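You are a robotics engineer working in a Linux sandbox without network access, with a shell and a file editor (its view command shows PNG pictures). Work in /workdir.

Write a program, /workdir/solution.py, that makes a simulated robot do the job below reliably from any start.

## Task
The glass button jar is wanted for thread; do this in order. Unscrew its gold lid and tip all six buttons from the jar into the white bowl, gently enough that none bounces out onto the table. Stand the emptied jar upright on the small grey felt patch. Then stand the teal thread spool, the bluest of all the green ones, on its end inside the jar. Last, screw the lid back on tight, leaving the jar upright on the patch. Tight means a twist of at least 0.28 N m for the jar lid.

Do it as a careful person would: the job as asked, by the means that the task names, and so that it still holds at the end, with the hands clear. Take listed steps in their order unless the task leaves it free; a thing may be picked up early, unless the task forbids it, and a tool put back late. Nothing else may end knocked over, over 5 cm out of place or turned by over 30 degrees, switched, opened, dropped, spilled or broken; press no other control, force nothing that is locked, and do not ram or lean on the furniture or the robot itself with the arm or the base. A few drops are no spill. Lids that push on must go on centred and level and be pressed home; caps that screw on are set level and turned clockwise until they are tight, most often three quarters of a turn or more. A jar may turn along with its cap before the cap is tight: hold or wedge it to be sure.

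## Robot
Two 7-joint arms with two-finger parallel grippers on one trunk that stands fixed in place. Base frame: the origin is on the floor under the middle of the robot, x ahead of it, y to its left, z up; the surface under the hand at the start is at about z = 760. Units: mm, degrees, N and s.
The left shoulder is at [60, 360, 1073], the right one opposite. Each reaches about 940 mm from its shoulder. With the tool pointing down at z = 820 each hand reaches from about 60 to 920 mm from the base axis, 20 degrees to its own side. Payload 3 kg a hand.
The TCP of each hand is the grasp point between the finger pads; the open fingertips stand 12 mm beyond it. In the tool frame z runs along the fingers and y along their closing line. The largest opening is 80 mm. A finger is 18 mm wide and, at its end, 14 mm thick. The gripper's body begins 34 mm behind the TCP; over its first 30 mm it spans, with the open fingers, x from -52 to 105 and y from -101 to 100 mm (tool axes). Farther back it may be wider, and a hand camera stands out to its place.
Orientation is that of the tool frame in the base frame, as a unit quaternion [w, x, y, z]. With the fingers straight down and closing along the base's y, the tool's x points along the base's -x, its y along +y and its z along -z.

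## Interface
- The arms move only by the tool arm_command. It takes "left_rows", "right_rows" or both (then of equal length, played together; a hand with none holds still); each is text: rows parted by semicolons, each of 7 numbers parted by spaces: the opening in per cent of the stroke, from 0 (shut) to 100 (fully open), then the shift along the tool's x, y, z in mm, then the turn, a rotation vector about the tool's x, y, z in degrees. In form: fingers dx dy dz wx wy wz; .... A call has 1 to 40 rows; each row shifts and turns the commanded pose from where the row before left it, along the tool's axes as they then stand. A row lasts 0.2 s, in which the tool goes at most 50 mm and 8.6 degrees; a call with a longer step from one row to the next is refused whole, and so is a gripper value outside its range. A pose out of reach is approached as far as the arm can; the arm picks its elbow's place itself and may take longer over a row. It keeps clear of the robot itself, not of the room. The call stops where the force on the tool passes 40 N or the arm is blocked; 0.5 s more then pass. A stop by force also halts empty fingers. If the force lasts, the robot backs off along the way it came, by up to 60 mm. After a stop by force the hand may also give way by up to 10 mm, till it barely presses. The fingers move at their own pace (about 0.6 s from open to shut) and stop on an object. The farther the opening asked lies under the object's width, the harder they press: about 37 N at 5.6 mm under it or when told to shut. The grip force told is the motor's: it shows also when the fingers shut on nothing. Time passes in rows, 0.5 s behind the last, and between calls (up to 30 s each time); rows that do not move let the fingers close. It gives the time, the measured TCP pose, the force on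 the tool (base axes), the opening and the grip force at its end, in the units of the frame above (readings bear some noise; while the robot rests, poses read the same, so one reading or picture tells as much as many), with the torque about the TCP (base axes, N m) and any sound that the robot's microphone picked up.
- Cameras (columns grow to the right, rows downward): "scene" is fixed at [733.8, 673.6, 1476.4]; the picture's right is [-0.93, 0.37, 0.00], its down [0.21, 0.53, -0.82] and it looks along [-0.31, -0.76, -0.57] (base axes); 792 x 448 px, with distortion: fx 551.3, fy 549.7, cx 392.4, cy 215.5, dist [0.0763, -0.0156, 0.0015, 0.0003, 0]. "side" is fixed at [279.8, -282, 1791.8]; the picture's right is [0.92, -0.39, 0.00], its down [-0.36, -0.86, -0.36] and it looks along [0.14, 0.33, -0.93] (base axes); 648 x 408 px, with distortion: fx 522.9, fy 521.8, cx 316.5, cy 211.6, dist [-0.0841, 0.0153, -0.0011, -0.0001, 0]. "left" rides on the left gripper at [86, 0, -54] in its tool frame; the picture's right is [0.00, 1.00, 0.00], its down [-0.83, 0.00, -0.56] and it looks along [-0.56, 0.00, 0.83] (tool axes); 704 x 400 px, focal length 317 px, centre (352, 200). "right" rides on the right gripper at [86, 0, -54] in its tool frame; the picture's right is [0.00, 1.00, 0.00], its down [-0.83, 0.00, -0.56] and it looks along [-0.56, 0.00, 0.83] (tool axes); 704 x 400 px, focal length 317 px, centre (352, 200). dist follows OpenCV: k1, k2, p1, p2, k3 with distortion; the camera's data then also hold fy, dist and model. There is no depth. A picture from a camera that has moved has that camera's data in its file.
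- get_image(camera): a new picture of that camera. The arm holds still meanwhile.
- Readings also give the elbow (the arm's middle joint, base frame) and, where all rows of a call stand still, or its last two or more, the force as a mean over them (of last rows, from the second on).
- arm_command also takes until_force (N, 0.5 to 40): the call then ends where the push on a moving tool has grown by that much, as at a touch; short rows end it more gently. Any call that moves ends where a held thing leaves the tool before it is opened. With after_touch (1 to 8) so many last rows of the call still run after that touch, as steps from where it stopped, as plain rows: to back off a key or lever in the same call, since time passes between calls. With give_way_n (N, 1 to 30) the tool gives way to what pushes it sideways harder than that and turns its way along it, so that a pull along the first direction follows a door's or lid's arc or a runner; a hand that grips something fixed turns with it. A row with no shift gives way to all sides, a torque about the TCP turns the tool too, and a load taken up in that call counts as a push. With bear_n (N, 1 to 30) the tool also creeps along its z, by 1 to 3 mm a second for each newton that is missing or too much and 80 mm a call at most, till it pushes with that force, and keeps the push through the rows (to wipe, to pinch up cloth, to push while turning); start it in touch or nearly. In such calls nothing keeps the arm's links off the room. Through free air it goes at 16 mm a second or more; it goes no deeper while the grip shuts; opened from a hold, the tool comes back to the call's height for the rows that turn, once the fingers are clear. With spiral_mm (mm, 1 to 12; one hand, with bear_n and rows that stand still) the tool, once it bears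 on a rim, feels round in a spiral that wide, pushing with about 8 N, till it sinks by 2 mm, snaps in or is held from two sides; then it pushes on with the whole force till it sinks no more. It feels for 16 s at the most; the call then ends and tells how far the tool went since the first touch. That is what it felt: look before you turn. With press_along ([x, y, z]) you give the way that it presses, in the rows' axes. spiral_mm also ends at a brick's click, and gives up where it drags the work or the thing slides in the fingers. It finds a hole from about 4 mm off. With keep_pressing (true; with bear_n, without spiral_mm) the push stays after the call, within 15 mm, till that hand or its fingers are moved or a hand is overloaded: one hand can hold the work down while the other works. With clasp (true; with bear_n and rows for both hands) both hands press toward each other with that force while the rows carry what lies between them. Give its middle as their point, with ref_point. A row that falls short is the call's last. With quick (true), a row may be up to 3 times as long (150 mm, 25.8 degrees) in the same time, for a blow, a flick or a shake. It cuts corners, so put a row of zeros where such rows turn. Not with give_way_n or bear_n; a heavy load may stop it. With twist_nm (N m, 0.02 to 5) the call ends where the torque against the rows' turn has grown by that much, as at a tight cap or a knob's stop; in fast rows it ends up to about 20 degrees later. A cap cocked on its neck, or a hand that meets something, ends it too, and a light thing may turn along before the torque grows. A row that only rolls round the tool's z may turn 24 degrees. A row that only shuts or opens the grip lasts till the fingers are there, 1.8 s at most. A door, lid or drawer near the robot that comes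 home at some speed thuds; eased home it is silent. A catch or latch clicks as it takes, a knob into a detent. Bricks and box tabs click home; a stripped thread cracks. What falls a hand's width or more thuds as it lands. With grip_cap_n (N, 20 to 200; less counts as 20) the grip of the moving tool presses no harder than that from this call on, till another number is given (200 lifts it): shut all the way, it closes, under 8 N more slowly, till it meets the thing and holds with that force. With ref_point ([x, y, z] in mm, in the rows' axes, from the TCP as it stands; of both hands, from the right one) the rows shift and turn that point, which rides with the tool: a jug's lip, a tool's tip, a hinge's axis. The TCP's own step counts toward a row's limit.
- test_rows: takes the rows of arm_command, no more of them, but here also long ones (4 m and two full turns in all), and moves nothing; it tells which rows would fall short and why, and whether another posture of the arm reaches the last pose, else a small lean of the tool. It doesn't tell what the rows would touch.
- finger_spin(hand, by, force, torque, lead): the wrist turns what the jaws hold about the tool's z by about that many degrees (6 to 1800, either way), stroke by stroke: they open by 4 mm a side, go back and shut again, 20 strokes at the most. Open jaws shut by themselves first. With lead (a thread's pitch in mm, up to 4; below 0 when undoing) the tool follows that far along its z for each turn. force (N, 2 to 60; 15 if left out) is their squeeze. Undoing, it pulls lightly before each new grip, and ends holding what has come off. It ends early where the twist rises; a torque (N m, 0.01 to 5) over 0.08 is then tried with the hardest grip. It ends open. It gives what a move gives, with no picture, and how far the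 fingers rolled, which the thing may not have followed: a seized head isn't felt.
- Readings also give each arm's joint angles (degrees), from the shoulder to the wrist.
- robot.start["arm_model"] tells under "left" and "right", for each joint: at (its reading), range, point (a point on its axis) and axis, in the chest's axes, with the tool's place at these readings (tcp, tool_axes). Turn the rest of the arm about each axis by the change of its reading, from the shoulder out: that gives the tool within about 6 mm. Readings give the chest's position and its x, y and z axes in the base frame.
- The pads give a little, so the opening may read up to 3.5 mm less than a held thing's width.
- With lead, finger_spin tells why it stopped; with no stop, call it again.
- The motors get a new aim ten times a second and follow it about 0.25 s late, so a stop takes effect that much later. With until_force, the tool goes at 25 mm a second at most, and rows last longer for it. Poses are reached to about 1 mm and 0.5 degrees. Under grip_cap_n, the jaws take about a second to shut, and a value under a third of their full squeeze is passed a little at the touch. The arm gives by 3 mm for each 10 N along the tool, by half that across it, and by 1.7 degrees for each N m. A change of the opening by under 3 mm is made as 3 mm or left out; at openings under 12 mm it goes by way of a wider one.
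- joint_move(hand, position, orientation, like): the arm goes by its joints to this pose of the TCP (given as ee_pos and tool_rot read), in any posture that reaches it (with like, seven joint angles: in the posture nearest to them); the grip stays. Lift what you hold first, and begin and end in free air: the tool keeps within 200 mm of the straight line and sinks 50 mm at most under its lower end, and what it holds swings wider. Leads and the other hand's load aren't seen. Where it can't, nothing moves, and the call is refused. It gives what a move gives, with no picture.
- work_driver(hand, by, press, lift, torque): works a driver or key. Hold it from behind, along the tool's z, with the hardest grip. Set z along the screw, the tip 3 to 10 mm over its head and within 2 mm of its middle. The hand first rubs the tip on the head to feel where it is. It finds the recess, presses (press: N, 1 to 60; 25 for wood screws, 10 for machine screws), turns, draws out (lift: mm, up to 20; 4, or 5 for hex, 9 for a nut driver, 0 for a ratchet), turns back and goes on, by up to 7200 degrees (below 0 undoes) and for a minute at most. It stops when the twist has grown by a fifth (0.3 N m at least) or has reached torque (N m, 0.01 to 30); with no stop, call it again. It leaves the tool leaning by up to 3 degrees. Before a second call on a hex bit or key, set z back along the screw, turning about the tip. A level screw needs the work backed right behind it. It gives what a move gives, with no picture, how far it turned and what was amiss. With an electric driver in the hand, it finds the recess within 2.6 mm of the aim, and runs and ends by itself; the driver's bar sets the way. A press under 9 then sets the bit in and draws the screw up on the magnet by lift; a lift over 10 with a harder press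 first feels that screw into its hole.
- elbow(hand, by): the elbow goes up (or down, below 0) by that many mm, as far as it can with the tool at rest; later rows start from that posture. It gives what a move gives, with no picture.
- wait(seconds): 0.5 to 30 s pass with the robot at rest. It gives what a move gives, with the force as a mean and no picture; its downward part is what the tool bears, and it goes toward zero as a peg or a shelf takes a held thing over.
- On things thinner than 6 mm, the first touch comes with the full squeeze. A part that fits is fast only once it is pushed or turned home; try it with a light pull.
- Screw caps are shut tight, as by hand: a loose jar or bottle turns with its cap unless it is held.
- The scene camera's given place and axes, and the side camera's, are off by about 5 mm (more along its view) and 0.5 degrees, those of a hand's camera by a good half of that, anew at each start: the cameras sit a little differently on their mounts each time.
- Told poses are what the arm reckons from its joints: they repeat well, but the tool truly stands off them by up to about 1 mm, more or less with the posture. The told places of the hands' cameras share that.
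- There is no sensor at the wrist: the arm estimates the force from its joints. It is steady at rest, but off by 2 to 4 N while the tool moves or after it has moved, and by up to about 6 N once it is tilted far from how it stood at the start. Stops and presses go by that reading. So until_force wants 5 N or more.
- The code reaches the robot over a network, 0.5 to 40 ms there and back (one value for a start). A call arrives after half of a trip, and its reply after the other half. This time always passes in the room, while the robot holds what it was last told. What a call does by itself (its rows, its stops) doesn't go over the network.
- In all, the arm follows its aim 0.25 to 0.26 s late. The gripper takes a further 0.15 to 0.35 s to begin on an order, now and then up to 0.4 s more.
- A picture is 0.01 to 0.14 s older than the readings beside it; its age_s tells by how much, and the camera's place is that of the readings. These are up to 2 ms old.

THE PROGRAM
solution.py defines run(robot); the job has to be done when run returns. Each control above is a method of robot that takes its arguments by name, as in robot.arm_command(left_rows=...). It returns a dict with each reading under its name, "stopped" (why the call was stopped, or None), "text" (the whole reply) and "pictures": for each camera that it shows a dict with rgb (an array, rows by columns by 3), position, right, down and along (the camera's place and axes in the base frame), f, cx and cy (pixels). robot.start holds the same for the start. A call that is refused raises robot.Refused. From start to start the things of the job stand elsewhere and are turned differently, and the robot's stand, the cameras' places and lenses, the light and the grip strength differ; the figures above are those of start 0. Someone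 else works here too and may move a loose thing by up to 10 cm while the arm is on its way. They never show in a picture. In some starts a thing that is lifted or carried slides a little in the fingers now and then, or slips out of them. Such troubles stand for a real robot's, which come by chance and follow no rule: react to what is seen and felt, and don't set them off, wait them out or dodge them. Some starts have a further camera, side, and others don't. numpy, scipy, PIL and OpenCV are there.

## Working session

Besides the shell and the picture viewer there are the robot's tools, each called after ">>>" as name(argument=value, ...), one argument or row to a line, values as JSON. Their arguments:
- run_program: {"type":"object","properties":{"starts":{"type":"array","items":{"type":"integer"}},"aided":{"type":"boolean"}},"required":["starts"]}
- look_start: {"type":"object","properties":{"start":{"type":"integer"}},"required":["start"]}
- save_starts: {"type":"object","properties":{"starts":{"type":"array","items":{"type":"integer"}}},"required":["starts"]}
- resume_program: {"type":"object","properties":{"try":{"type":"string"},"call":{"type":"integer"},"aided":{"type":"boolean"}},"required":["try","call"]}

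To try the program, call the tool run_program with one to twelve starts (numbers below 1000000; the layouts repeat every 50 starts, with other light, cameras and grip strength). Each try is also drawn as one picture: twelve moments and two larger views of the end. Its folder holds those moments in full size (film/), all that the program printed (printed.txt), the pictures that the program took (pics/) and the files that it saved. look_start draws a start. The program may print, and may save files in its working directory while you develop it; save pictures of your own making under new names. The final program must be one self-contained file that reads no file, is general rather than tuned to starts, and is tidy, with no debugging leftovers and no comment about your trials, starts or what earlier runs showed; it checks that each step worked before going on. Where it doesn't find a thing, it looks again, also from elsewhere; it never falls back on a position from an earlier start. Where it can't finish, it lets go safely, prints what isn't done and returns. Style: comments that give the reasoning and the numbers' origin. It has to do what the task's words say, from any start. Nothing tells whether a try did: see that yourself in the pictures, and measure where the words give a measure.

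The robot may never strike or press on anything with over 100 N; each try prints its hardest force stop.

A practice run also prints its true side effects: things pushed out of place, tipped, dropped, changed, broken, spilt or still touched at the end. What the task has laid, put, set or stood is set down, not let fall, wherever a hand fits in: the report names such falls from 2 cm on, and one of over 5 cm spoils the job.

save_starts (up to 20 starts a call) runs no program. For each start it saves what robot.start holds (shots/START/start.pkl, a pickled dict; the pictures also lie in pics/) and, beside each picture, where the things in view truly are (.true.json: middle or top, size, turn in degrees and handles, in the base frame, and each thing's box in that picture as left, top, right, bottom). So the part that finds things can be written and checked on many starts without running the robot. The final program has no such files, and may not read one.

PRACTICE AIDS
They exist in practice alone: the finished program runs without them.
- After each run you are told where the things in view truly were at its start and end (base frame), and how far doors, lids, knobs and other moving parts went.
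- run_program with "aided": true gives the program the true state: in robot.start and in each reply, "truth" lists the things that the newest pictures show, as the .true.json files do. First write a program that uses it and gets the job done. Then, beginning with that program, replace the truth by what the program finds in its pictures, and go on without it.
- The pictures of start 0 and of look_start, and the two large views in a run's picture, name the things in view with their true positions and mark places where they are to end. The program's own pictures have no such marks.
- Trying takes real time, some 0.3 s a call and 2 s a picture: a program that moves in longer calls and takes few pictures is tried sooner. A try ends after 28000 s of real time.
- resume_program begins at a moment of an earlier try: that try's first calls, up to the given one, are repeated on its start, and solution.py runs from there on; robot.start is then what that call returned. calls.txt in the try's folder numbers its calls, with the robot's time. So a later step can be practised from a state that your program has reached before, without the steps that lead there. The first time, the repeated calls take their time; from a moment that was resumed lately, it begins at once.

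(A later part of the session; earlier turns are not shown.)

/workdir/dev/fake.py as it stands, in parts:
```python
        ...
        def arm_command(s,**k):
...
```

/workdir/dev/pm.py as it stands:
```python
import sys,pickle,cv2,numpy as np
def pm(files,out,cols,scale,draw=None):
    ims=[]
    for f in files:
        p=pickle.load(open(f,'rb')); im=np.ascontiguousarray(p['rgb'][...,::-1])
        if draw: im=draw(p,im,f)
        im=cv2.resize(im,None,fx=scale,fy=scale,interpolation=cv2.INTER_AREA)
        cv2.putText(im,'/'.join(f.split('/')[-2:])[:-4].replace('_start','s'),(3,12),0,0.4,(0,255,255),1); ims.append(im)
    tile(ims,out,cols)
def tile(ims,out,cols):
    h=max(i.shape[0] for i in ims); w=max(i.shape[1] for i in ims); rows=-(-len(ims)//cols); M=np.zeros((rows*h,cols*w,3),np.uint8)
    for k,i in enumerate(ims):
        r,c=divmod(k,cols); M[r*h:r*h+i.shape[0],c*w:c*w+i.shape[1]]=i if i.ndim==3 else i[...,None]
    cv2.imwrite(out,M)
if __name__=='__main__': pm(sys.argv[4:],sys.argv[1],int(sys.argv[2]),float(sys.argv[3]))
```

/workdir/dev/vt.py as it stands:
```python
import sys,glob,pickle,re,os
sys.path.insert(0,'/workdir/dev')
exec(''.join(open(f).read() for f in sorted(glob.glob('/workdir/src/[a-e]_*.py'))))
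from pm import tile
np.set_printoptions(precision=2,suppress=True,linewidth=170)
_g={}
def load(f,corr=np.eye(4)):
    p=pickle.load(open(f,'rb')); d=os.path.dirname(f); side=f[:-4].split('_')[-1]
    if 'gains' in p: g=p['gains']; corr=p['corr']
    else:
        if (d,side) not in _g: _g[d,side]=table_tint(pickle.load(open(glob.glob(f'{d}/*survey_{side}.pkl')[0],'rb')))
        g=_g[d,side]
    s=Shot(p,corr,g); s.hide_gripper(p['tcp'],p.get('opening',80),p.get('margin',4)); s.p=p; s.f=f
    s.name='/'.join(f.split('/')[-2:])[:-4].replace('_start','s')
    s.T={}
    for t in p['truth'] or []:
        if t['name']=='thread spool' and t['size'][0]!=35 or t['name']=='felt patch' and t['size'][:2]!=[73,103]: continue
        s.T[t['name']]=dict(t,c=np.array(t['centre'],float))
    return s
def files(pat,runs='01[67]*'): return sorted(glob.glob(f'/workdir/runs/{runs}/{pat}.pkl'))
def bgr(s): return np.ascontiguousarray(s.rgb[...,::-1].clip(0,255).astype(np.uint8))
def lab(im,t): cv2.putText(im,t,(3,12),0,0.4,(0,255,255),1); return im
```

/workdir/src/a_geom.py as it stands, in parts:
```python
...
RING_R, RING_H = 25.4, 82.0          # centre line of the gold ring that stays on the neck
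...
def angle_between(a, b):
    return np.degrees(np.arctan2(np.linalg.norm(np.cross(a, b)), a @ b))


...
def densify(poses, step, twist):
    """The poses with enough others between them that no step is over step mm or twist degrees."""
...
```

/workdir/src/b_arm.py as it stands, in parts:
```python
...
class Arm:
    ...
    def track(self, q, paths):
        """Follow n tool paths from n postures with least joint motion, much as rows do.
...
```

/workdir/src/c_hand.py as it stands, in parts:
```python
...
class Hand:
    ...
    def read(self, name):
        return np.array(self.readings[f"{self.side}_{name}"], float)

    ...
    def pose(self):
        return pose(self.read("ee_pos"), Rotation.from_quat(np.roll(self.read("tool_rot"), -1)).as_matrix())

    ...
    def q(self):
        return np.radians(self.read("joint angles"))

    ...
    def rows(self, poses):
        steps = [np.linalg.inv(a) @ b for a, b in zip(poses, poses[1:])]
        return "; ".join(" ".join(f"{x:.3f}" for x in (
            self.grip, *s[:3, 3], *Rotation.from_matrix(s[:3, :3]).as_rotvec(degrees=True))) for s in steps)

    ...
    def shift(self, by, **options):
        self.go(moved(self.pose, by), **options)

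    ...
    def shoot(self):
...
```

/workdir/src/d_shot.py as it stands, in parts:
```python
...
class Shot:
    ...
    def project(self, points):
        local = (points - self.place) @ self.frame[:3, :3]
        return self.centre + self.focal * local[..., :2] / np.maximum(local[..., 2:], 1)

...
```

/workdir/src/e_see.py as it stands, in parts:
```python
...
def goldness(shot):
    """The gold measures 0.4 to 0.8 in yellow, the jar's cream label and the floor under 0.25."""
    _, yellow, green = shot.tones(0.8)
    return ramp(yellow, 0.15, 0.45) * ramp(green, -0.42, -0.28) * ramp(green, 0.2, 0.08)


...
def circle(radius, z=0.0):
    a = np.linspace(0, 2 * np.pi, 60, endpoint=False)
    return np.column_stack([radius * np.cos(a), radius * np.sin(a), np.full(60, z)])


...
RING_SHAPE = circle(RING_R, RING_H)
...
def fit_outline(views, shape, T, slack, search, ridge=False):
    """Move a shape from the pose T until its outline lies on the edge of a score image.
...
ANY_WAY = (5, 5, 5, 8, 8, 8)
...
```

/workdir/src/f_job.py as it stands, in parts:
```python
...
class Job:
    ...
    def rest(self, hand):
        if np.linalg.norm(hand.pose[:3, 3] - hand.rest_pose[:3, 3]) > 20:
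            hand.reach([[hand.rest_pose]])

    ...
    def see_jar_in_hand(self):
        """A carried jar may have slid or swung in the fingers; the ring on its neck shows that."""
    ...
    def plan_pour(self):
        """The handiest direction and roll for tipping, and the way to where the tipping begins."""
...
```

```bash
cd /workdir; cat src/b_arm.py src/c_hand.py
```

```text
# ---------------------------------------------------------------- arm model

# Link offsets, from the joint points of robot.start["arm_model"].
UPPER_ARM = np.array([82.5, 0.0, 316.0])
FOREARM = np.array([-82.5, 0.0, 384.0])
WRIST = np.array([-88.0, 0.0, 207.0])

# Balls that cover the arm: link, centre in that link's frame, radius. Link 7 is the tool frame,
# with the gripper's body, the box on its back, the camera with its stalk, and the fingers.
BALLS = np.array(
    [(0, 0, 0, -260, 100), (0, 0, 0, -150, 70), (1, 0, -65, 0, 65), (2, 0, 65, 0, 65),
     (2, 0, 30, 100, 62), (2, 0, 0, 190, 60), (3, 30, 20, 270, 60), (3, 82, 50, 316, 60),
     (4, 0, -50, 0, 60), (4, -52, -20, 64, 60), (5, 0, 0, -230, 58), (5, 0, 40, -160, 50),
     (5, 0, 75, -90, 42), (5, 0, 75, 0, 56), (6, 0, 0, 0, 52), (6, -88, 0, 0, 48),
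     (6, -88, 0, -40, 48), (7, 0, 0, -135, 47), (7, 0, -70, -135, 27), (7, 0, 75, -115, 22)]
    + [(7, 0, y, z, 24) for y in (-80, -40, 0, 40, 80) for z in (-54, -90)]
    + [(7, -34, 0, -60, 22), (7, 93, 0, -68, 22), (7, 55, 0, -85, 12)]
    + [(7, 0, y, -8, 22) for y in (-47, 0, 47)], float)
LINK = BALLS[:, 0].astype(int)
BULK = np.flatnonzero(LINK > 1)[:-3]   # all that moves, but for the fingers
NO_LOAD = np.zeros((0, 4))


def about(axis, angles):
    """Rotations about one coordinate axis, for an array of angles in radians."""
    angles = np.asarray(angles, float)
    i, j = (axis + 1) % 3, (axis + 2) % 3
    R = np.zeros(angles.shape + (3, 3))
    R[..., axis, axis] = 1
    R[..., i, i] = R[..., j, j] = np.cos(angles)
    R[..., j, i] = np.sin(angles)
    R[..., i, j] = -R[..., j, i]
    return R


def wrap(angle, middle=0.0):
    return (angle - middle + np.pi) % (2 * np.pi) - np.pi + middle


class Arm:
    """Kinematics of one arm. Joint angles are radians, and may come in arrays of any shape."""

    def __init__(self, start, side):
        model = start["arm_model"][side]
        self.shoulder = np.add(model["point"][0], start["chest position"])
        self.sense = np.sign(model["axis"][0][2])
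        self.low, self.high = np.radians(model["range"]).T
        # With these link offsets the arm is at full stretch at 27 degrees of the elbow.
        self.low[3] = np.radians(25)

    def frames(self, q):
        R = np.broadcast_to(np.eye(3), q.shape[:-1] + (3, 3))
        origin = np.broadcast_to(self.shoulder, q.shape[:-1] + (3,))
        turns, origins = [R], [origin]
        for i, offset in enumerate((None, None, None, UPPER_ARM, FOREARM, None, WRIST)):
            if offset is not None:
                origin = origin + R @ offset
            R = R @ (about(1, q[..., i]) if i % 2 else about(2, self.sense * q[..., i]))
            turns.append(R)
            origins.append(origin)
        return np.stack(turns, -3), np.stack(origins, -2)

    def tcp(self, q):
        R, origin = self.frames(q)
        return pose(origin[7], R[7])

    def balls(self, q, load=NO_LOAD):
        """Centres and radii of the arm's balls, followed by those of a load (tool frame)."""
        R, origin = self.frames(q)
        table = np.vstack([BALLS[:, 1:], load])
        link = np.append(LINK, np.full(len(load), 7))
        centres = origin[..., link, :] + np.einsum("...nij,nj->...ni", R[..., link, :, :], table[:, :3])
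        return centres, table[:, 3]

    def room(self, q):
        """Degrees left to the nearest joint limit."""
        return np.degrees(np.minimum(q - self.low, self.high - q).min(-1))

    def postures(self, T, most=24):
        """Postures that reach T, in closed form for a sweep of the last joint."""
        q7 = np.arange(self.low[6], self.high[6], np.radians(3))
        R6 = T[:3, :3] @ about(2, -self.sense * q7)
        reach = T[:3, 3] - R6 @ WRIST - self.shoulder
        a, b = np.linalg.norm(UPPER_ARM), np.linalg.norm(FOREARM)
        cosine = ((reach ** 2).sum(1) - a * a - b * b) / (2 * a * b)
        q4 = (np.arccos(cosine.clip(-1, 1)) + np.arctan2(UPPER_ARM[0], UPPER_ARM[2])
              - np.arctan2(FOREARM[0], FOREARM[2]))
        # The shoulder-to-wrist vector in frames 4 and 6 fixes the two joints between them.
        v4 = about(1, -q4) @ UPPER_ARM + FOREARM
        v6 = np.einsum("nji,nj->ni", R6, reach)
        sine = -v6[:, 1] / v4[:, 0]
        real = (abs(cosine) < 1) & (abs(sine) < 1)
        q4, q7, R6, v4, v6, sine = (x[real] for x in (q4, q7, R6, v4, v6, sine))
        found = []
        for q5 in (np.arcsin(sine), np.pi - np.arcsin(sine)):
            q6 = wrap(np.arctan2(v4[:, 0] * np.cos(q5), v4[:, 2]) - np.arctan2(v6[:, 0], v6[:, 2]),
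                      (self.low[5] + self.high[5]) / 2)
            R3 = R6 @ about(1, -q6) @ about(2, -q5) @ about(1, -q4)
            for k in (1, -1):
                q1 = self.sense * np.arctan2(k * R3[:, 1, 2], k * R3[:, 0, 2])
                q2 = k * np.arccos(R3[:, 2, 2].clip(-1, 1))
                q3 = self.sense * np.arctan2(k * R3[:, 2, 1], -k * R3[:, 2, 0])
                found.append(np.stack([q1, q2, q3, q4, self.sense * wrap(q5), q6, q7], 1))
        q = np.concatenate(found)
        q = q[(self.room(q) > 3) & (abs(q[:, 2]) < np.radians(100))]   # elbow not folded under
        return q[::int(np.ceil(len(q) / most)) or 1]

    def track(self, q, paths):
        """Follow n tool paths from n postures with least joint motion, much as rows do.

        Gives the postures on the way and the worst miss of each path in mm.
        """
        lever = 300.0   # mm that count as much as one radian
        way, miss = [], np.zeros(len(q))
        for T in paths.swapaxes(0, 1):
            for _ in range(3):
                R, origin = self.frames(q)
                spin = np.cross(R[:, 7], T[:, :3, :3], axis=1).sum(2) / 2
                error = np.hstack([(T[:, :3, 3] - origin[:, 7]) / lever, spin])
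                axes = np.stack([R[:, i + 1, :, 1] if i % 2 else self.sense * R[:, i + 1, :, 2]
                                 for i in range(7)], 1)
                J = np.concatenate([np.cross(axes, origin[:, 7:] - origin[:, 1:]) / lever, axes], 2)
                step = J @ np.linalg.solve(J.swapaxes(1, 2) @ J + 1e-3 * np.eye(6), error[..., None])
                q = (q + step[..., 0].clip(-0.3, 0.3)).clip(self.low, self.high)
            miss = np.maximum(miss, lever * np.linalg.norm(error, axis=1))
            way.append(q)
        return np.stack(way, 1), miss


# ---------------------------------------------------------------- the room

GRID_ORIGIN = np.array([100.0, -700.0])   # the map covers what the arms can reach of the table
GRID_SHAPE, CELL = (190, 290), 5.0


def grid_points():
    cells = np.stack(np.indices(GRID_SHAPE), -1)
    return np.dstack([GRID_ORIGIN + CELL * cells, np.full(GRID_SHAPE, TABLE)])


class World:
    """What the arms have to keep off: the job's things as upright cylinders, and the clutter."""

    def __init__(self):
        self.things = {}                     # name: (foot, radius, height)
        self.bare = np.zeros(GRID_SHAPE)     # mm from each cell to the end of the bare table
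        self.heights = np.zeros(GRID_SHAPE)  # height of the clutter on each cell
        self.field = None                    # mm from each voxel to the clutter

    def set_clutter(self, heights):
        self.heights = heights
        coarse = ndimage.maximum_filter(heights, 2)[::2, ::2]
        solid = coarse[..., None] > np.maximum(2 * CELL * np.arange(50), 8)
        self.field = ndimage.distance_transform_edt(~solid, 2 * CELL).astype(np.float32)

    def add_clutter(self, points):
        near = np.any([apart(grid_points(), p) < 40 for p in points], 0)
        self.set_clutter(np.maximum(self.heights, near * (points[:, 2].mean() - TABLE)))

    def clutter_gap(self, points):
        if self.field is None:
            return np.full(points.shape[:-1], np.inf)
        index = np.rint((points - at_height(GRID_ORIGIN, TABLE)) / (2 * CELL)).astype(int)
        inside = index.clip(0, np.array(self.field.shape) - 1)
        return self.field[tuple(np.moveaxis(inside, -1, 0))] + 2 * CELL * abs(index - inside).max(-1)

    def solid_gap(self, points, skip):
        gap = points[..., 2] - TABLE
        for name, (foot, radius, height) in self.things.items():
            if name not in skip:
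                beside, above = apart(points, foot) - radius, points[..., 2] - foot[2] - height
                gap = np.minimum(gap, np.hypot(beside.clip(0), above.clip(0)))
        return gap


# ---------------------------------------------------------------- one hand

def closeness(gap, margin):
    """Cost of coming nearer than margin: 0 outside it and 1 at contact."""
    return (1 - gap / margin).clip(0, 2.5) ** 2


class Hand:
    """Plans and makes the moves of one arm, and takes its pictures."""

    def __init__(self, robot, side, readings, world):
        self.robot, self.side, self.readings, self.world = robot, side, readings, world
        self.arm = Arm(robot.start, side)
        self.other = None
        out = np.sign(self.arm.shoulder[1])   # out of the way is high up and outside the shoulder
        self.rest_pose = pose((300, 500 * out, 1150), tool(20 * out, -25))
        self.cargo = None          # name of what is held,
        self.width = 0.0           # its width between the fingers,
        self.held = np.eye(4)      # its pose in the tool frame
        self.load = NO_LOAD        # and the balls that cover it
        self.grip = 100.0
        self.aim = self.pose   # rows count from the commanded pose, so it is tracked here
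        self.mount = np.linalg.inv(self.pose) @ told_pose(robot.start["pictures"][side])
        self.correction = None   # the camera's true place in its told frame, once measured
        self.gains = None

    def read(self, name):
        return np.array(self.readings[f"{self.side}_{name}"], float)

    @property
    def pose(self):
        return pose(self.read("ee_pos"), Rotation.from_quat(np.roll(self.read("tool_rot"), -1)).as_matrix())

    @property
    def q(self):
        return np.radians(self.read("joint angles"))

    def holds(self, width):
        """Whether the shut fingers rest on something this wide; pads give by up to 3.5 mm."""
        return width - 5 < self.read("opening") < width + 2.5

    # ---- planning

    def strain(self, way, skip=(), other_q=None, paired=False, load=None):
        """Cost of each of n sequences of postures; infinite where one collides or meets a limit.

        With paired, the two grippers may come close: the caller has laid them out to fit.
        """
        centres, radii = self.arm.balls(way, self.load if load is None else load)
        link = np.append(LINK, np.full(len(radii) - len(LINK), 7))
        gap = self.world.solid_gap(centres, skip)
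        gap[..., link == 0] = np.inf
        others, other_radii = self.other.arm.balls(self.other.q if other_q is None else other_q,
                                                   self.other.load)
        between = (cdist(centres.reshape(-1, 3), others) - other_radii).reshape(gap.shape + (-1,))
        if paired:
            between[..., link == 7, np.argmax(LINK == 7):] = np.inf
        # joint_move refuses to bring the two forearms nearer than about 70 mm.
        forearms = between[..., (link > 2) & (link < 7), :][..., np.flatnonzero((LINK > 2) & (LINK < 7))].min((1, 2, 3))
        # The robot keeps its arms clear of its own body; 20 mm more stay out of that rule's way.
        own = np.linalg.norm(centres[..., link >= 6, None, :] - centres[..., None, link <= 3, :], axis=-1)
        gap[..., link >= 6] = np.minimum(gap[..., link >= 6], (own - radii[link <= 3]).min(-1) - 20)
        gap = np.minimum(gap, between.min(-1) - 5).min(1) - radii
        # The clutter map overstates what is there, so it makes a way dear but not impossible.
        # Only the fingers, which the caller places with more care, come close to it cheaply.
        clutter = self.world.clutter_gap(centres[..., link > 1, :]).min(1) - radii[link > 1]
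        bulk = self.world.clutter_gap(centres[..., BULK, :]).min(1) - radii[BULK]
        room = self.arm.room(way).min(1)
        cost = (4 * closeness(room, 25) + 12 * closeness(forearms - 60, 45) + 0.5 * closeness(gap, 40).sum(1)
                + 0.7 * closeness(clutter, 30).sum(1) + 5 * closeness(bulk, 12).max(1) + (way[..., 2] ** 2).max(1))
        return np.where((room > 3) & (gap.min(1) > 0), cost, np.inf)

    def rank(self, paths, from_here=False, bias=None, **context):
        """The tool paths that the arm can follow, best first, as (cost, index, postures).

        Each starts in the posture that suits it best, or with from_here in the present one.
        """
        paths = [densify([self.pose] * from_here + list(path), 45, 12) for path in paths]
        length = max(map(len, paths), default=0)
        starts = [self.q[None] if from_here else self.arm.postures(path[0]) for path in paths]
        owner = np.repeat(np.arange(len(paths)), [len(s) for s in starts])
        if not len(owner):
            return []
        padded = np.array([path + path[-1:] * (length - len(path)) for path in paths])
        way, miss = self.arm.track(np.concatenate(starts), padded[owner])
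        way, owner = way[miss < 8], owner[miss < 8]
        if not len(owner):
            return []
        judged = way[:, 1:] if from_here else way
        cost = np.concatenate([self.strain(part, **context)
                               for part in np.array_split(judged, 1 + judged[..., 0].size // 2000)])
        cost += 0.15 * abs(way[:, 0] - self.q).sum(1) + 0.1 * abs(np.diff(way, axis=1)).sum((1, 2))
        if bias is not None:
            cost += np.array(bias)[owner]
        best = {}
        for i in np.argsort(cost):
            if np.isfinite(cost[i]):
                best.setdefault(owner[i], (cost[i], owner[i], way[i]))
        return list(best.values())

    def route(self, goal):
        """Postures that lead to goal in straight joint moves: directly, by one detour, or none."""
        def legs(vias, n):
            part = np.linspace(0, 1, n + 1)[1:, None]
            vias = vias[:, None]
            return np.concatenate([self.q + part * (vias - self.q), vias + part * (goal - vias)], 1)[:, cramped * n // 3:]

        # An arm that stands too near a limit or a thing is let off for the first stretch.
        cramped = int(np.isinf(self.strain(self.q[None, None])[0]))
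        middle = (self.q + goal) / 2
        n = int(np.degrees(abs(goal - self.q).max()) / 4) + 4
        ends = self.strain(np.array([[self.q, goal]]))[0]
        direct = self.strain(legs(middle[None], n))[0]
        if direct < min(ends, 10) + 1:
            return [goal]
        for spread in (0.35, 0.7, 1.1):
            vias = middle + spread * RANDOM.normal(size=(50, 7))
            vias[::2, 1] -= spread   # a shoulder drawn back lifts the whole arm
            vias = vias.clip(self.arm.low + 0.15, self.arm.high - 0.15)
            cost = np.concatenate([self.strain(legs(part, n + 10)) for part in np.array_split(vias, 5)])
            cost += 0.15 * (abs(vias - self.q) + abs(goal - vias) - abs(goal - self.q)).sum(1)
            if cost.min() < direct:
                return [vias[cost.argmin()], goal]
            if np.isfinite(direct):
                return [goal]
        return []

    # ---- moving

    def note(self, reply):
        self.readings.update(reply)
        if reply["stopped"]:   # a stop makes the measured poses of both hands the commanded ones
            self.aim, self.other.aim = self.pose, self.other.pose
        return reply["stopped"]

    def try_travel(self, goal, T):
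        """Go through free air to T in the posture goal, in hops short enough to keep to the route.

        Tells whether the arm got there.
        """
        hops = []
        for via in self.route(goal):
            last = hops[-1] if hops else self.q
            hops += list(np.linspace(last, via, int(np.degrees(abs(via - last).max()) / 50) + 2)[1:])
        missed = True
        for q in hops:
            before = self.q, self.pose
            # After a hop that the robot refused, the next one cuts a corner that has to be checked.
            if missed and q is not hops[0] and np.isinf(self.strain(np.linspace(self.q, q, 20)[None, 1:])[0]):
                break
            try:
                stopped, missed = self.hop(q, T if q is hops[-1] else self.arm.tcp(q)), False
            except self.robot.Refused:
                stopped, missed = None, True
            if stopped:
                if "force" in stopped:   # something unseen is there: back off, and go round it from now on
                    self.world.add_clutter(self.arm.balls(self.q)[0][LINK >= 6])
                    self.hop(*before)
                raise Trouble(f"the {self.side} arm was stopped: {stopped}")
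        # joint_move keeps the two hands farther apart than they need be; rows can go the last bit.
        if missed and abs(goal - self.q).max() < 1 and self.rank([[T]], from_here=True) and self.can_follow([T]):
            self.go(T, step=20)
            return True
        return not missed

    def hop(self, q, T):
        stopped = self.note(self.robot.joint_move(
            hand=self.side, position=T[:3, 3].tolist(), like=np.degrees(q).tolist(),
            orientation=np.roll(Rotation.from_matrix(T[:3, :3]).as_quat(), 1).tolist()))
        self.aim = self.pose
        return stopped

    def reach(self, paths, **context):
        """Go to the start of the best of these tool paths, and tell which one it is."""
        for _, index, way in self.rank(paths, **context)[:6]:
            if self.try_travel(way[0], paths[index][0]):
                return index
        raise Trouble(f"the {self.side} arm cannot get there")

    def rows(self, poses):
        steps = [np.linalg.inv(a) @ b for a, b in zip(poses, poses[1:])]
        return "; ".join(" ".join(f"{x:.3f}" for x in (
            self.grip, *s[:3, 3], *Rotation.from_matrix(s[:3, :3]).as_rotvec(degrees=True))) for s in steps)

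    def can_follow(self, path):
        """The robot's own verdict on a path; it picks the elbow's place, so it has the last word."""
        poses = densify([self.aim, *path], 60, 15)
        poses = [poses[i] for i in np.unique(np.linspace(0, len(poses) - 1, 41).round().astype(int))]
        return "fall short" not in self.robot.test_rows(**{f"{self.side}_rows": self.rows(poses)})["text"]

    def follow(self, path, step=30.0, twist=7.0, **options):
        """Run rows from the commanded pose through the path. Gives the reason of a stop, if any."""
        poses = densify([self.aim, *path], step, twist)
        for first in range(0, len(poses) - 1, 40):
            part = poses[first:first + 41]
            reply = self.robot.arm_command(**{f"{self.side}_rows": self.rows(part)}, **options)
            self.aim = part[-1]
            if self.note(reply):
                return reply["stopped"]
            if "out of reach" in reply["text"]:
                self.aim = self.pose
                if np.linalg.norm(self.aim[:3, 3] - part[-1][:3, 3]) > 4:
                    raise Trouble(f"the {self.side} arm fell short")
        return None

    def go(self, *path, **options):
        """Rows in free air. They count from the measured pose, which cancels the arm's own error."""
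        self.aim = self.pose
        stopped = self.follow(path, **options)
        if stopped:
            raise Trouble(f"the {self.side} hand was stopped: {stopped}")

    def shift(self, by, **options):
        self.go(moved(self.pose, by), **options)

    def feel(self, T, step=2.0, force=6.0):
        """Go slowly to T and tell whether something was touched first.

        The force reading wanders by 2 to 4 N in motion, so a touch needs more than that.
        """
        self.aim = self.pose
        return bool(self.follow([T], step=step, until_force=force))

    def fingers(self, opening):
        """Open to so many mm, or shut with 0."""
        self.grip = 100 * opening / 80
        if opening:
            self.cargo, self.load = None, NO_LOAD
        self.follow([self.aim])

    # ---- seeing

    def shoot(self):
        reply = self.robot.get_image(camera=self.side)
        self.readings.update({k: v for k, v in reply.items() if k != "pictures"})
        picture = reply["pictures"][self.side]
        if self.gains is None:   # the first picture is one of the open table
            self.gains = table_tint(picture)
        shot = Shot(picture, np.eye(4) if self.correction is None else self.correction, self.gains)
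        shot.hide_gripper(self.pose, self.read("opening"), 4 if self.correction is None else 2)
        return shot

    def hide_load(self, shot):
        if self.cargo:
            corners = np.vstack([self.load[:, :3] + self.load[:, 3:] * d for d in (X, Y, Z, -X, -Y, -Z)])
            shot.shown[shot.cover(corners @ self.pose[:3, :3].T + self.pose[:3, 3])] = 0

    def view(self, target, distance, heading, slant):
        """Tool pose from which the camera sees target, slant degrees off the vertical.

        The target lies 8 degrees above the picture's middle, away from the fingers.
        """
        sight = turn(Z, heading) @ turn(Y, -slant) @ -Z
        R = tool(heading, slant + 8 - angle_between(self.mount[:3, 2], Z))
        return pose(target - distance * sight - R @ self.mount[:3, 3], R)

    def look(self, target, distance, slants=(0, 15, -15, 30, -30), headings=range(0, 360, 30), avoid=()):
        """Take a picture of target from the handiest of these directions.

        The other arm should not stand in the line of sight, nor the camera at a place in avoid.
        """
        views = [self.view(target, distance, h, s) for h in headings for s in slants]
        places = np.array([(T @ self.mount)[:3, 3] for T in views])
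        others, radii = self.other.arm.balls(self.other.q, self.other.load)
        gaps = np.array([(cdist(np.linspace(p, target, 10), others) - radii).min() for p in places])
        repeats = sum(closeness(np.linalg.norm(places - p, axis=1), distance / 2) for p in avoid)
        self.reach([[T] for T in views], bias=8 * closeness(gaps, 70) + 8 * repeats)
        shot = self.shoot()
        shot.hide_gripper(self.other.pose, self.other.read("opening"), 4)
        self.other.hide_load(shot)
        return shot


RANDOM = np.random.default_rng(0)
```

```bash
cd /workdir; R=runs/047_start50; sed -n 118,124p $R/calls.txt | cut -c1-1500; cat dev/top.py; python3 dev/pm.py /tmp/a.png 2 1 $R/119_*.pkl $R/122_*.pkl; python3 - <<'E'
import pickle
for f in ['119','122','140','149']:
    import glob
    d=pickle.load(open(glob.glob(f'runs/047_start50/{f}_*.pkl')[0],'rb'))
    print(f,d['tcp'].round(2).tolist(),[(k['name'],k['centre'],k.get('tilt')) for k in d['truth'] if 'jar' in k['name']])
E
```

```text
118 167.3 s arm_command
119 167.3 s get_image
120 168.2 s test_rows
121 174.8 s arm_command
122 174.8 s get_image
123 176.0 s arm_command
124 177.7 s joint_move
# python3 dev/top.py RUN CALL [CALL..]: top view of clutter map and the arm along the joint move(s) with those call numbers
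exec(open('/workdir/dev/vt.py').read())
d=glob.glob(f'/workdir/runs/{sys.argv[1]}*')[0]; jms=pickle.load(open(d+'/jms.pk','rb'))
calls=[int(l.split()[0]) for l in open(d+'/calls.txt') if 'joint_move' in l][-len(jms):]
ims=[]
for c in map(int,sys.argv[2:]):
    st=max((f for f in glob.glob(d+'/state_*.st') if int(f.split('_')[-0+len(d.split('_'))].split('/')[-1])<=c),key=lambda f:int(os.path.basename(f).split('_')[1]))
    _,hands,world,start=pickle.load(open(st,'rb')); W=World(); W.__dict__.update(world)
    k=min(range(len(calls)),key=lambda i:abs(calls[i]-c)); (side,q0,q1,qo),_=jms[k]
    s0=pickle.load(open('/workdir/shots/0/start.pkl','rb')); s0.update({a:b for a,b in start.items() if b is not None})
    arm=Arm(s0,side); oth=Arm(s0,'left' if side=='right' else 'right')
    H=(W.field==0).sum(2)*2*CELL; im=np.full((600,750,3),255,np.uint8)
    P=lambda p:(int(375-p[1]/2),int(550-p[0]/2))
    for i,j in np.argwhere(H>0):
        p=GRID_ORIGIN+2*CELL*np.array([i,j]); col=cv2.applyColorMap(np.uint8([[min(255,H[i,j]*0.7)]]),cv2.COLORMAP_JET)[0,0].tolist(); cv2.circle(im,P(p),3,col,-1)
    for n,(f,r,h) in W.things.items(): cv2.circle(im,P(f),int(r/2),(0,0,0),2)
    for a,q,col in ((oth,qo,(160,160,160)),(arm,q0,(0,160,0)),(arm,q1,(200,0,200))):
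        C,R=a.balls(q)
        for p,r in zip(C,R): cv2.circle(im,P(p),int(r/2),col,1)
        cv2.putText(im,str(a.tcp(q)[:3,3].round()),P(a.tcp(q)[:3,3]),0,.4,col)
    C,R=arm.balls(np.linspace(q0,q1,20)); g=W.clutter_gap(C)-R; i=np.unravel_index(g.argmin(),g.shape)
    print(calls[k],side,np.degrees(q0).round(),np.degrees(q1).round(),'clutter gap',g.min().round(),'at',C[i].round(),'link',LINK[i[1]],'step',i[0])
    ims.append(lab(im,f'{d[14:]} {calls[k]}'))
tile(ims,'/tmp/a.png',2)
119 [[-0.03, 0.99, -0.17, 429.5], [0.13, 0.17, 0.98, 63.5], [0.99, 0.01, -0.14, 835.4], [0.0, 0.0, 0.0, 1.0]] [('button jar', [428.0, 71.0, 810.0], 3), ('jar lid', [520.0, 170.0, 767.0], 0)]
122 [[0.15, 0.95, 0.26, 617.6], [-0.22, -0.22, 0.95, -327.5], [0.96, -0.2, 0.18, 876.7], [0.0, 0.0, 0.0, 1.0]] [('button jar', [616.0, -312.0, 856.0], 24)]
140 [[0.02, 0.91, 0.42, 785.7], [0.08, -0.42, 0.9, -361.8], [1.0, 0.02, -0.08, 893.0], [0.0, 0.0, 0.0, 1.0]] [('button jar', [789.0, -354.0, 867.0], 6)]
149 [[-0.02, 0.92, 0.4, 784.9], [0.35, -0.37, 0.86, -356.9], [0.94, 0.16, -0.31, 903.0], [0.0, 0.0, 0.0, 1.0]] [('button jar', [788.0, -356.0, 876.0], 13)]
```

View /tmp/a.png

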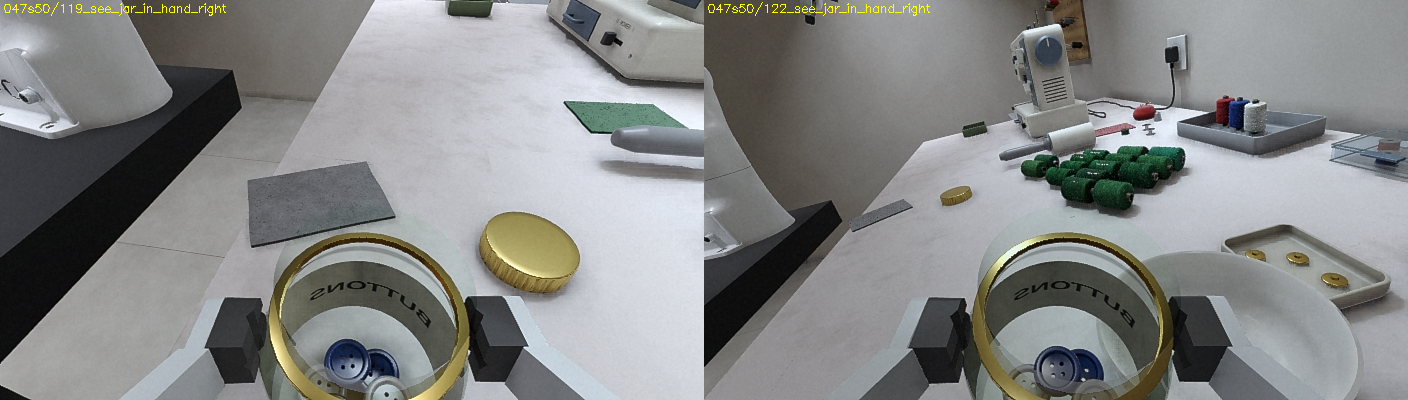

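```bash
cd /workdir; cat dev/dbg.py; cat mk
```

```text
# ======== development wrapper (not part of the final program)
import pickle, time, functools, traceback, sys, os
np.set_printoptions(precision=1, suppress=True, linewidth=200)
_real_run = run; J0 = Job
RESUME = None
EXTRA = None
def run(robot):
    logf = open('log.txt', 'w'); posef = open('poses.txt', 'w'); S = dict(n=0, calls=0, depth=0, t=0.0, truth={}, job=None, stack=[])
    def log(*a):
        print('%4d %6.1f' % (S['calls'], S['t']), '  ' * S['depth'] + ' '.join(str(x) for x in a), file=logf, flush=True)
    globals()['LOG'] = log; globals()['DBG'] = S
    def take_truth(r):
        for t in r.get('truth') or []:
            if t['name'] == 'thread spool' and t['size'][0] != 35 or t['name'] == 'felt patch' and t['size'][:2] != [73, 103]: continue
            S['truth'][t['name']] = t
    take_truth(robot.start)
    class P:
        Refused = robot.Refused
        start = robot.start
        def __getattr__(s, k):
            f = getattr(robot, k)
            def g(**kw):
                S['calls'] += 1
                if k == 'joint_move' and S['job'] is not None:
                    h = getattr(S['job'], kw['hand']); qs = np.linspace(h.q, np.radians(kw['like']), 12)
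                    a, ra = h.arm.balls(qs); b, rb = h.other.arm.balls(h.other.q)
                    G = np.linalg.norm(a[:, :, None] - b, axis=-1) - ra[:, None] - rb
                    i = np.unravel_index(G.argmin(), G.shape); S['jm'] = 'gap %.0f (start %.0f end %.0f) links %d %d' % (G.min(), G[0].min(), G[-1].min(), LINK[i[1]], LINK[i[2]])
                    jm = (kw['hand'], h.q, np.radians(kw['like']), h.other.q)
                    S.setdefault('jms', []).append([jm, False]); pickle.dump(S['jms'], open('jms.pk', 'wb'))
                try: r = f(**kw)
                except robot.Refused as e:
                    S['calls'] -= 1; log('REFUSED', k, str(e)[:200], S.get('jm'))
                    if k == 'joint_move': S['jms'].pop(); pickle.dump(S['jms'], open('jms.pk', 'wb'))
                    raise
                S['t'] = r.get('t', S['t']); S['last'] = r
                if 'left_ee_pos' in r and k != 'test_rows': print(S['calls'], k[:5], *[f"{h[0].upper()} {r[h + '_ee_pos']} o{r[h + '_opening']} F{r[h + '_force']} M{r[h + '_moment']} q{[round(x) for x in r[h + '_joint angles']]}".replace(', ', ',') for h in ('left', 'right')], file=posef, flush=True)
                if k == 'get_image': take_truth(r)
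                if k == 'test_rows':
                    if 'fall short' in r['text']: log('test_rows:', r['text'][:160].replace('\n', ' '))
                elif r.get('stopped'): log('STOP', k, str(r['stopped'])[:150], 'F', r['left_force'], r['right_force'])
                for line in r['text'].split('\n'):
                    if k != 'test_rows' and any(w in line for w in ('sound', 'heard', 'out of reach', 'thud', 'click')): log('TEXT', line[:160])
                return r
            return g
    def short(v):
        if isinstance(v, np.ndarray):
            if v.shape == (4, 4): return 'T%s z%s' % (v[:3, 3], (v[:3, 2] * 100).round().astype(int))
            return str(v) if v.size < 8 else 'arr'
        if isinstance(v, Hand): return v.side
        if isinstance(v, (float, np.floating)): return '%.2f' % v
        if isinstance(v, (list, tuple)): return '[%d]' % len(v) if len(v) > 3 else '(' + ','.join(short(x) for x in v) + ')'
        if isinstance(v, (int, str, bool, np.integer, np.bool_)) or v is None: return str(v)
        return '.'
    def err(name, p):
        t = S['truth'].get(name)
        return '' if t is None or p is None else 'err %s' % (np.array(p[:2]) - t['centre'][:2])
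    def trace(owner, name, brief=False):
        f = getattr(owner, name) if not isinstance(owner, dict) else owner[name]
        @functools.wraps(f)
        def g(*a, **k):
            if owner is J0: S['job'] = a[0]
            who = (a[0].side + '.') if owner is Hand else ''
            args = ' '.join(short(x) for x in a[1:])
            if not brief: log(who + name, args); S['depth'] += 1; S['stack'].append(name)
            if owner is J0 and not S['stack'][:-1] and name != 'let_go' and not brief:
                j = a[0]; rb = j.left.robot; j.left.robot = j.right.robot = None; sh = j.__dict__.pop('shot', None)
                pics = j.left.readings.pop('pictures', None)
                try: pickle.dump(state_of(j), open('state_%d_%s.st' % (S['calls'], name), 'wb'))
                finally: j.left.robot = j.right.robot = rb; j.shot = sh
            t0 = time.process_time()
            try: r = f(*a, **k)
            except Trouble as e:
                log('!!', name, e); raise
            finally:
                if not brief: S['depth'] -= 1; S['stack'].pop()
            dt = time.process_time() - t0
            extra = ''
            if name in ('see_jar', 'see_bowl', 'see_felt', 'see_lid', 'see_spool'):
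                j = a[0]; key = name[4:]; p = getattr(j, key); p = p[:3, 3] if p.ndim == 2 else p
                extra = '%s %s' % (p, err(dict(jar='button jar', bowl='damping bowl', felt='felt patch', lid='jar lid', spool='thread spool')[key], p))
            if name == 'calibrate': extra = short(a[1].correction)
            if name == 'fingers': extra = 'opening %.1f' % a[0].read('opening')
            if name == 'feel': extra = short(a[0].pose)
            if brief or r is not None or extra: log((who + name + ' ' + args) if brief else '<' + name, '->', short(r), extra, 'cpu %.1f' % dt if dt > 1 and brief else '')
            return r
        if isinstance(owner, dict): owner[name] = g
        else: setattr(owner, name, g)
    def state_of(j):
        d = {k: tuple(v._replace(holder=None)) if isinstance(v, Hold) else v for k, v in j.__dict__.items() if k not in ('left', 'right', 'world', 'robot', 'worker', 'holder')}
        hands = {h.side: {k: v for k, v in h.__dict__.items() if k not in ('robot', 'other', 'world', 'readings', 'arm')} for h in (j.left, j.right)}
        return d, hands, j.world.__dict__, dict(arm_model=robot.start.get('arm_model'), **{'chest position': robot.start.get('chest position')})
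    for name, f in list(Job.__dict__.items()):
        if callable(f) and name not in QUIET and not name.startswith('__'): trace(Job, name, name in BRIEF)
    for name in ('rank', 'fingers', 'feel', 'try_travel'): trace(Hand, name, True)
    for name in GLOBALS:
        if name in globals(): trace(globals(), name, True)
    shoot = Hand.shoot
    def shoot2(h):
        s = shoot(h); r = S['last']; p = dict(r['pictures'][h.side])
        p.update(truth=r.get('truth'), tcp=h.pose, other=h.other.pose, other_opening=float(h.other.read('opening')), gains=h.gains, corr=np.eye(4) if h.correction is None else h.correction, opening=float(h.read('opening')), margin=4 if h.correction is None else 2, held=h.held, other_held=h.other.held)
        name = '%03d_%s_%s.pkl' % (S['calls'], [x for x in S['stack'] if x not in ('locate',)][-1] if S['stack'] else 'x', h.side)
        pickle.dump(p, open(name, 'wb')); log('shot', name); return s
    Hand.shoot = shoot2
    proxy = P()
    try:
        if RESUME:
            d, hands, world, start = pickle.load(open(RESUME[0], 'rb'))
            S['calls'] = int(os.path.basename(RESUME[0]).split('_')[1])
            first = pickle.load(open('/workdir/dev/pics0.pkl', 'rb'))
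            P.start = dict(robot.start, **{k: v for k, v in start.items() if v is not None}, pictures=first)
            robot.start.update({k: v for k, v in start.items() if v is not None})
            job = Job(proxy); job.__dict__.update(d); job.world.__dict__.update(world); job.hold = job.hold and Hold(*job.hold)
            for h in (job.left, job.right): h.__dict__.update(hands[h.side])
            if EXTRA: return EXTRA(job, proxy)
            work(job, proxy, RESUME[1])
        else: _real_run(proxy)
    except Exception:
        print(traceback.format_exc()[-900:]); log(traceback.format_exc())
QUIET = ('attempt', 'persist', 'on_felt', 'set_jar', 'set_lid', 'set_spool', 'set_bowl', 'level_paths', 'over_mouth', 'into_mouth', 'free_spots', 'jar_in', 'locate')
BRIEF = ('spool_grips',)
GLOBALS = ('find_lid', 'find_ring', 'find_bowl', 'find_felt', 'find_spool', 'camera_correction', 'bluest_green', 'fit_outline')
def work(job, robot, first):
    global Job
    keep = Job
    class Skip:
        def __init__(s, r): s.on = False
        def __getattr__(s, k):
            f = getattr(job, k)
            def g():
                if k == first: s.on = True
                if s.on: return f()
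            return g if k in ('survey', 'open_jar', 'pour', 'check_empty', 'jar_to_felt', 'spool_to_jar', 'close_jar') else f
    Job = Skip
    _real_run(robot)
#!/bin/bash
# ./mk            final program;  ./mk d  with debug wrapper;  ./mk d STATEFILE STEP [extra.py]  resume
cd /workdir
python3 - "$@" <<'P'
import sys,glob
s='\n\n'.join(open(f).read().rstrip('\n')+'\n' for f in sorted(glob.glob('src/*.py')))
a=sys.argv[1:]
if a:
    s+=open('dev/dbg.py').read()
    if len(a)>2: s+='\nRESUME=(%r,%r)\n'%('/workdir/'+a[1],a[2])
    if len(a)>3: s+=open(a[3]).read()
    if len(a)==2: s+=open(a[1]).read()
open('solution.py','w').write(s)
compile(s,'solution.py','exec')
P
python3 -m pyflakes solution.py 2>/dev/null | grep -v "imported but\|redefinition" ; wc -l solution.py
```

```bash
cd /workdir; cat > dev/x_carry.py <<'E'

def EXTRA(job, robot):
    h = job.holder
    job.rest(job.worker); job.hold = None
    h.shift(22 * Z, step=8); job.see_jar_in_hand()
    way, carry = job.plan_pour()
    print(way, [(T[:3,3].round(), T[:3,2].round(2)) for T in carry])
    print(DBG['last']['text'][:600])
    poses = densify([h.pose, *carry], 18, 5)
    w, miss = h.arm.track(h.q[None], np.array(poses)[None])
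    print(len(poses), miss); print(np.degrees(w[0][::4]).round())
    h.aim = h.pose
    for k in range(0, len(poses) - 1, 4):
        part = poses[k:k + 5]
        r = robot.arm_command(right_rows=h.rows(part)); h.readings.update(r)
        print(k, part[-1][:3,3], (h.pose - part[-1])[:3,3], round(angle_between(h.pose[:3,2], part[-1][:3,2]),1), np.degrees(h.q).round(), [l for l in r['text'].split('\n') if ':' not in l[:22]][:2])
    s = h.shoot(); print(DBG['truth']['damping bowl']['centre'])
E
./mk d runs/047_start50/state_114_pour.st pour dev/x_carry.py
```

```text
2274 solution.py
```

>>> resume_program(
  try="047_start50",
  call=114,
  aided=true,
)

```text
start 50: the program ran to its end; ended at 179 s after 15 calls; force stops 0; side effects: damping bowl was pushed out of place; button jar is still touched; picture: runs/048_start50/film.png
truly, at the start (base frame, mm): button jar middle [430.0, 71.0, 809.0], turned -178.0 degrees; damping bowl middle [607.0, -220.0, 786.0], turned -13.0 degrees; button middle [436.0, 83.0, 766.0], turned -98.0 degrees; button middle [444.0, 71.0, 769.0], turned -18.0 degrees; button middle [423.0, 83.0, 769.0], turned 22.0 degrees; felt patch middle [375.0, 200.0, 761.0], turned -65.0 degrees; thread spool middle [858.0, 39.0, 778.0], turned 31.0 degrees; handwheel middle [805.0, 481.0, 975.0], turned to -0.0 degrees (shut 0.0, open 360.0); snap press lever middle [862.0, -310.0, 1070.0], turned to -0.0 degrees (shut 0.0, open 32.0); bobbin winder shaft middle [795.0, 540.0, 1039.0], turned to 0.0 degrees (shut 0.0, open 360.0); stitch length dial middle [744.0, 551.0, 978.0], turned to -20.0 degrees (shut -60.0, open 60.0); bobbin winder lever middle [787.0, 592.0, 1043.0], slid to 0.0 (shut 0.0, open 20.0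); lint roller middle [719.0, 296.0, 785.0], turned 1.0 degrees; stitch pattern dial middle [744.0, 551.0, 895.0], turned to -60.0 degrees (shut -60.0, open 60.0); lint roller drum middle [778.0, 297.0, 785.0], turned to 0.0 degrees (shut 0.0, open 360.0); forest green thread spool middle [696.0, 195.0, 775.0], turned 33.0 degrees
truly, at the end (base frame, mm): button jar middle [617.0, -310.0, 854.0], turned 156.0 degrees; damping bowl middle [702.0, -288.0, 786.0], turned 56.0 degrees; button middle [600.0, -288.0, 818.0], turned 157.0 degrees; button middle [624.0, -286.0, 815.0], turned -128.0 degrees; button middle [625.0, -304.0, 812.0], turned -45.0 degrees; button middle [613.0, -288.0, 820.0], turned -6.0 degrees; felt patch middle [375.0, 200.0, 761.0], turned -65.0 degrees; thread spool middle [858.0, 39.0, 778.0], turned 31.0 degrees; tailors chalk middle [652.0, -370.0, 763.0], turned -70.0 degrees; tape dispenser middle [770.0, -380.0, 787.0], turned -8.0 degrees; sticky tape roll middle [792.0, -383.0, 805.0], turned -8.0 degrees; snap fastener middle [791.0, -243.0, 766.0], turned -90.0 degrees; sponge middle [765.0, -470.0, 776.0]; snap fastener middle [820.0, -249.0, 766.0], turned -90.0 degrees; snap tray middle [810.0, -225.0, 767.0], turned -94.0 degrees; snap fastener middle [798.0, -201.0, 766.0], turned -90.0 degrees
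truly, parts that move: handwheel turns from 0 (shut) to 360 (open) degrees: -0 at the start, -0 to -0 on the way, -0 at the end; snap press lever turns from 0 (shut) to 32 (open) degrees: -0 at the start, -0 to -0 on the way, -0 at the end; bobbin winder shaft turns from 0 (shut) to 360 (open) degrees: 0 at the start, 0 to 0 on the way, 0 at the end; stitch length dial turns from -60 (shut) to 60 (open) degrees: -20 at the start, -20 to -20 on the way, -20 at the end; bobbin winder lever slides from 0 (shut) to 20 (open) mm: 0 at the start, 0 to 0 on the way, 0 at the end; stitch pattern dial turns from -60 (shut) to 60 (open) degrees: -60 at the start, -60 to -60 on the way, -60 at the end; lint roller drum turns from 0 (shut) to 360 (open) degrees: 0 at the start, 0 to 0 on the way, 0 at the end; press ram slides from 0 (shut) to 39 (open) mm: -0 at the start, -0 to -0 on the way, -0 at the end
(100, -25) [(array([430.,  64., 877.]), array([-0.2,  1. , -0.1])), (array([ 524., -131.,  877.]), array([ 0. ,  1. , -0.1])), (array([ 617., -326.,  877.]), array([0.2, 0.9, 0.2])), (array([ 617., -326.,  877.]), array([0.2, 0.9, 0.2]))]
every row is in reach
31 [0.]
[[ 25.  34.   6. 128. 106.  73.  16.]
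 [ 24.  27.   6. 132. 105.  73.  19.]
 [ 19.  26.   2. 134. 102.  76.  19.]
 [ 15.  26.  -2. 134.  98.  80.  20.]
 [ 10.  27.  -6. 132.  94.  83.  21.]
 [  4.  32.  -8. 128.  93.  92.  23.]
 [ -2.  38. -10. 123.  93. 100.  28.]
 [ -8.  43. -11. 116.  94. 107.  33.]]
0 [436.8  48.5 877. ] [ 0.1 -0.6 -0.6] 0.5 [ 23.  28.   6. 132. 105.  73.  20.] ["right joints allow a turn about the tool's z of: [100.0, -230.0]"]
4 [465.7 -11.5 877. ] [ 0.3 -0.2 -0.8] 0.6 [ 18.  27.   3. 133. 101.  76.  19.] ["right joints allow a turn about the tool's z of: [100.0, -230.0]"]
8 [494.6 -71.5 877. ] [ 0.4 -0.  -0.7] 0.4 [ 14.  26.  -1. 134.  97.  79.  20.] ["right joints allow a turn about the tool's z of: [90.0, -230.0]"]
12 [ 523.5 -131.5  877. ] [ 0.8  0.6 -0.7] 0.2 [ 11.  27.  -6. 132.  94.  83.  21.] ["right joints allow a turn about the tool's z of: [90.0, -230.0]"]
16 [ 552.4 -191.5  877. ] [ 0.7  0.9 -1. ] 0.4 [  4.  32.  -8. 128.  93.  92.  24.] ["right joints allow a turn about the tool's z of: [90.0, -230.0]"]
20 [ 581.3 -251.5  877. ] [ 1.1  0.8 -1.4] 0.5 [ -3.  38.  -9. 122.  92. 100.  28.] ["right joints allow a turn about the tool's z of: [90.0, -230.0]"]
24 [ 610.3 -311.5  877. ] [ 1.2  0.9 -1.1] 0.2 [ -8.  44. -11. 115.  94. 107.  33.] ["right joints allow a turn about the tool's z of: [80.0, -240.0]"]
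28 [ 617.5 -326.5  877. ] [ 1.4  1.  -0.7] 0.2 [-10.  45. -11. 114.  95. 109.  35.] ["right joints allow a turn about the tool's z of: [80.0, -240.0]"]
[702.0, -288.0, 786.0]
```

```bash
cd /workdir; cat > dev/b_inhand.py <<'E'
exec(open('/workdir/dev/vt.py').read())
fs=files('*_see_jar_in_hand_*','0[34]*'); print(len(fs))
bad=[];E=[]
for f in fs:
    s=load(f); t=s.T.get('button jar')
    if t is None or 'held' not in s.p: continue
    T0=s.p['tcp']@s.p['held']
    T,share=fit_outline([(s,goldness(s))],RING_SHAPE-RING_H*Z,T0@pose(RING_H*Z),ANY_WAY,10,ridge=True)
    J=T@pose(-RING_H*Z); c=J[:3]@(0,0,49,1); e=c-t['c']; dt=angle_between(J[:3,2],Z)-t['tilt']
    E.append((np.linalg.norm(e),abs(dt),share))
    if np.linalg.norm(e)>4.5 or abs(dt)>4 or share<0.6:
        print(s.name,e,round(dt,1),round(share,2),'moved',round(angle_between(J[:3,2],T0[:3,2]),1),(J-T0)[:3,3])
        im=bgr(s)
        for P,col in ((T0,(255,0,0)),(J,(0,0,255))):
            for u in s.project(RING_SHAPE@P[:3,:3].T+P[:3,3]): cv2.circle(im,tuple(u.astype(int)),1,col,-1)
        bad.append(lab(im,s.name))
print(np.percentile(E,(50,90,99,100),axis=0), np.min(E,0))
if bad: tile(bad[:8],'/tmp/a.png',2)
E
python3 dev/b_inhand.py
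```

```text
378
037s13/122_see_jar_in_hand_right [-3.28 -2.55  2.59] 1.2 1.0 moved 1.0 [ 1.09 -1.75  2.59]
039s30/136_see_jar_in_hand_right [-3.8  -1.3   2.49] 1.0 0.98 moved 1.5 [-1.05 -1.23  0.65]
043s56/118_see_jar_in_hand_right [-1.11 -6.62 -2.04] 7.6 0.89 moved 7.6 [  0.13 -13.66  -1.03]
044s56/118_see_jar_in_hand_right [-1.1  -6.83 -2.17] 7.8 0.89 moved 7.8 [  0.1  -14.    -1.15]
045s56/118_see_jar_in_hand_right [-1.1  -6.83 -2.17] 7.8 0.89 moved 7.8 [  0.1  -14.    -1.15]
045s56/180_see_jar_in_hand_right [-3.2  -2.4   2.69] 0.2 0.98 moved 1.4 [-2.6  -1.62  0.54]
047s50/119_see_jar_in_hand_right [ 11.54 -15.06  23.61] 18.8 0.72 moved 21.6 [ 23.18 -26.36   5.95]
047s50/122_see_jar_in_hand_right [ 0.21 -3.26  0.58] -4.4 1.0 moved 19.6 [-13.61  36.85 -11.02]
047s50/142_see_jar_in_hand_right [-2.13 -1.47  3.01] 4.5 1.0 moved 8.3 [ 2.64  8.81 -1.44]
047s55/126_see_jar_in_hand_right [2.79 2.84 2.63] 0.4 1.0 moved 1.5 [ 1.33  0.96 -0.81]
047s55/139_see_jar_in_hand_right [-2.88 -3.11  2.1 ] 0.8 1.0 moved 5.1 [-4.58 -0.91 -3.68]
047s78/126_see_jar_in_hand_right [-2.46 -3.65  1.22] -0.7 1.0 moved 1.1 [-0.27 -1.67 -0.62]
047s79/126_see_jar_in_hand_right [-1.81  1.66  3.85] 0.2 1.0 moved 3.8 [2.67 0.55 2.77]
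047s79/128_see_jar_in_hand_right [-2.01  2.95  2.79] 0.5 1.0 moved 0.1 [-0.04  0.11  0.38]
047s79/269_see_jar_in_hand_right [-3.44  0.26  3.15] 3.6 1.0 moved 3.6 [-2.7   3.58  3.24]
048s50/119_see_jar_in_hand_right [ 11.73 -15.34  25.24] 23.3 0.68 moved 23.2 [ 25.16 -28.49   6.67]
[[ 2.14  0.72  1.  ]
 [ 3.55  2.12  1.  ]
 [ 7.07  7.67  1.  ]
 [31.78 23.35  1.  ]] [0.24 0.   0.68]
```

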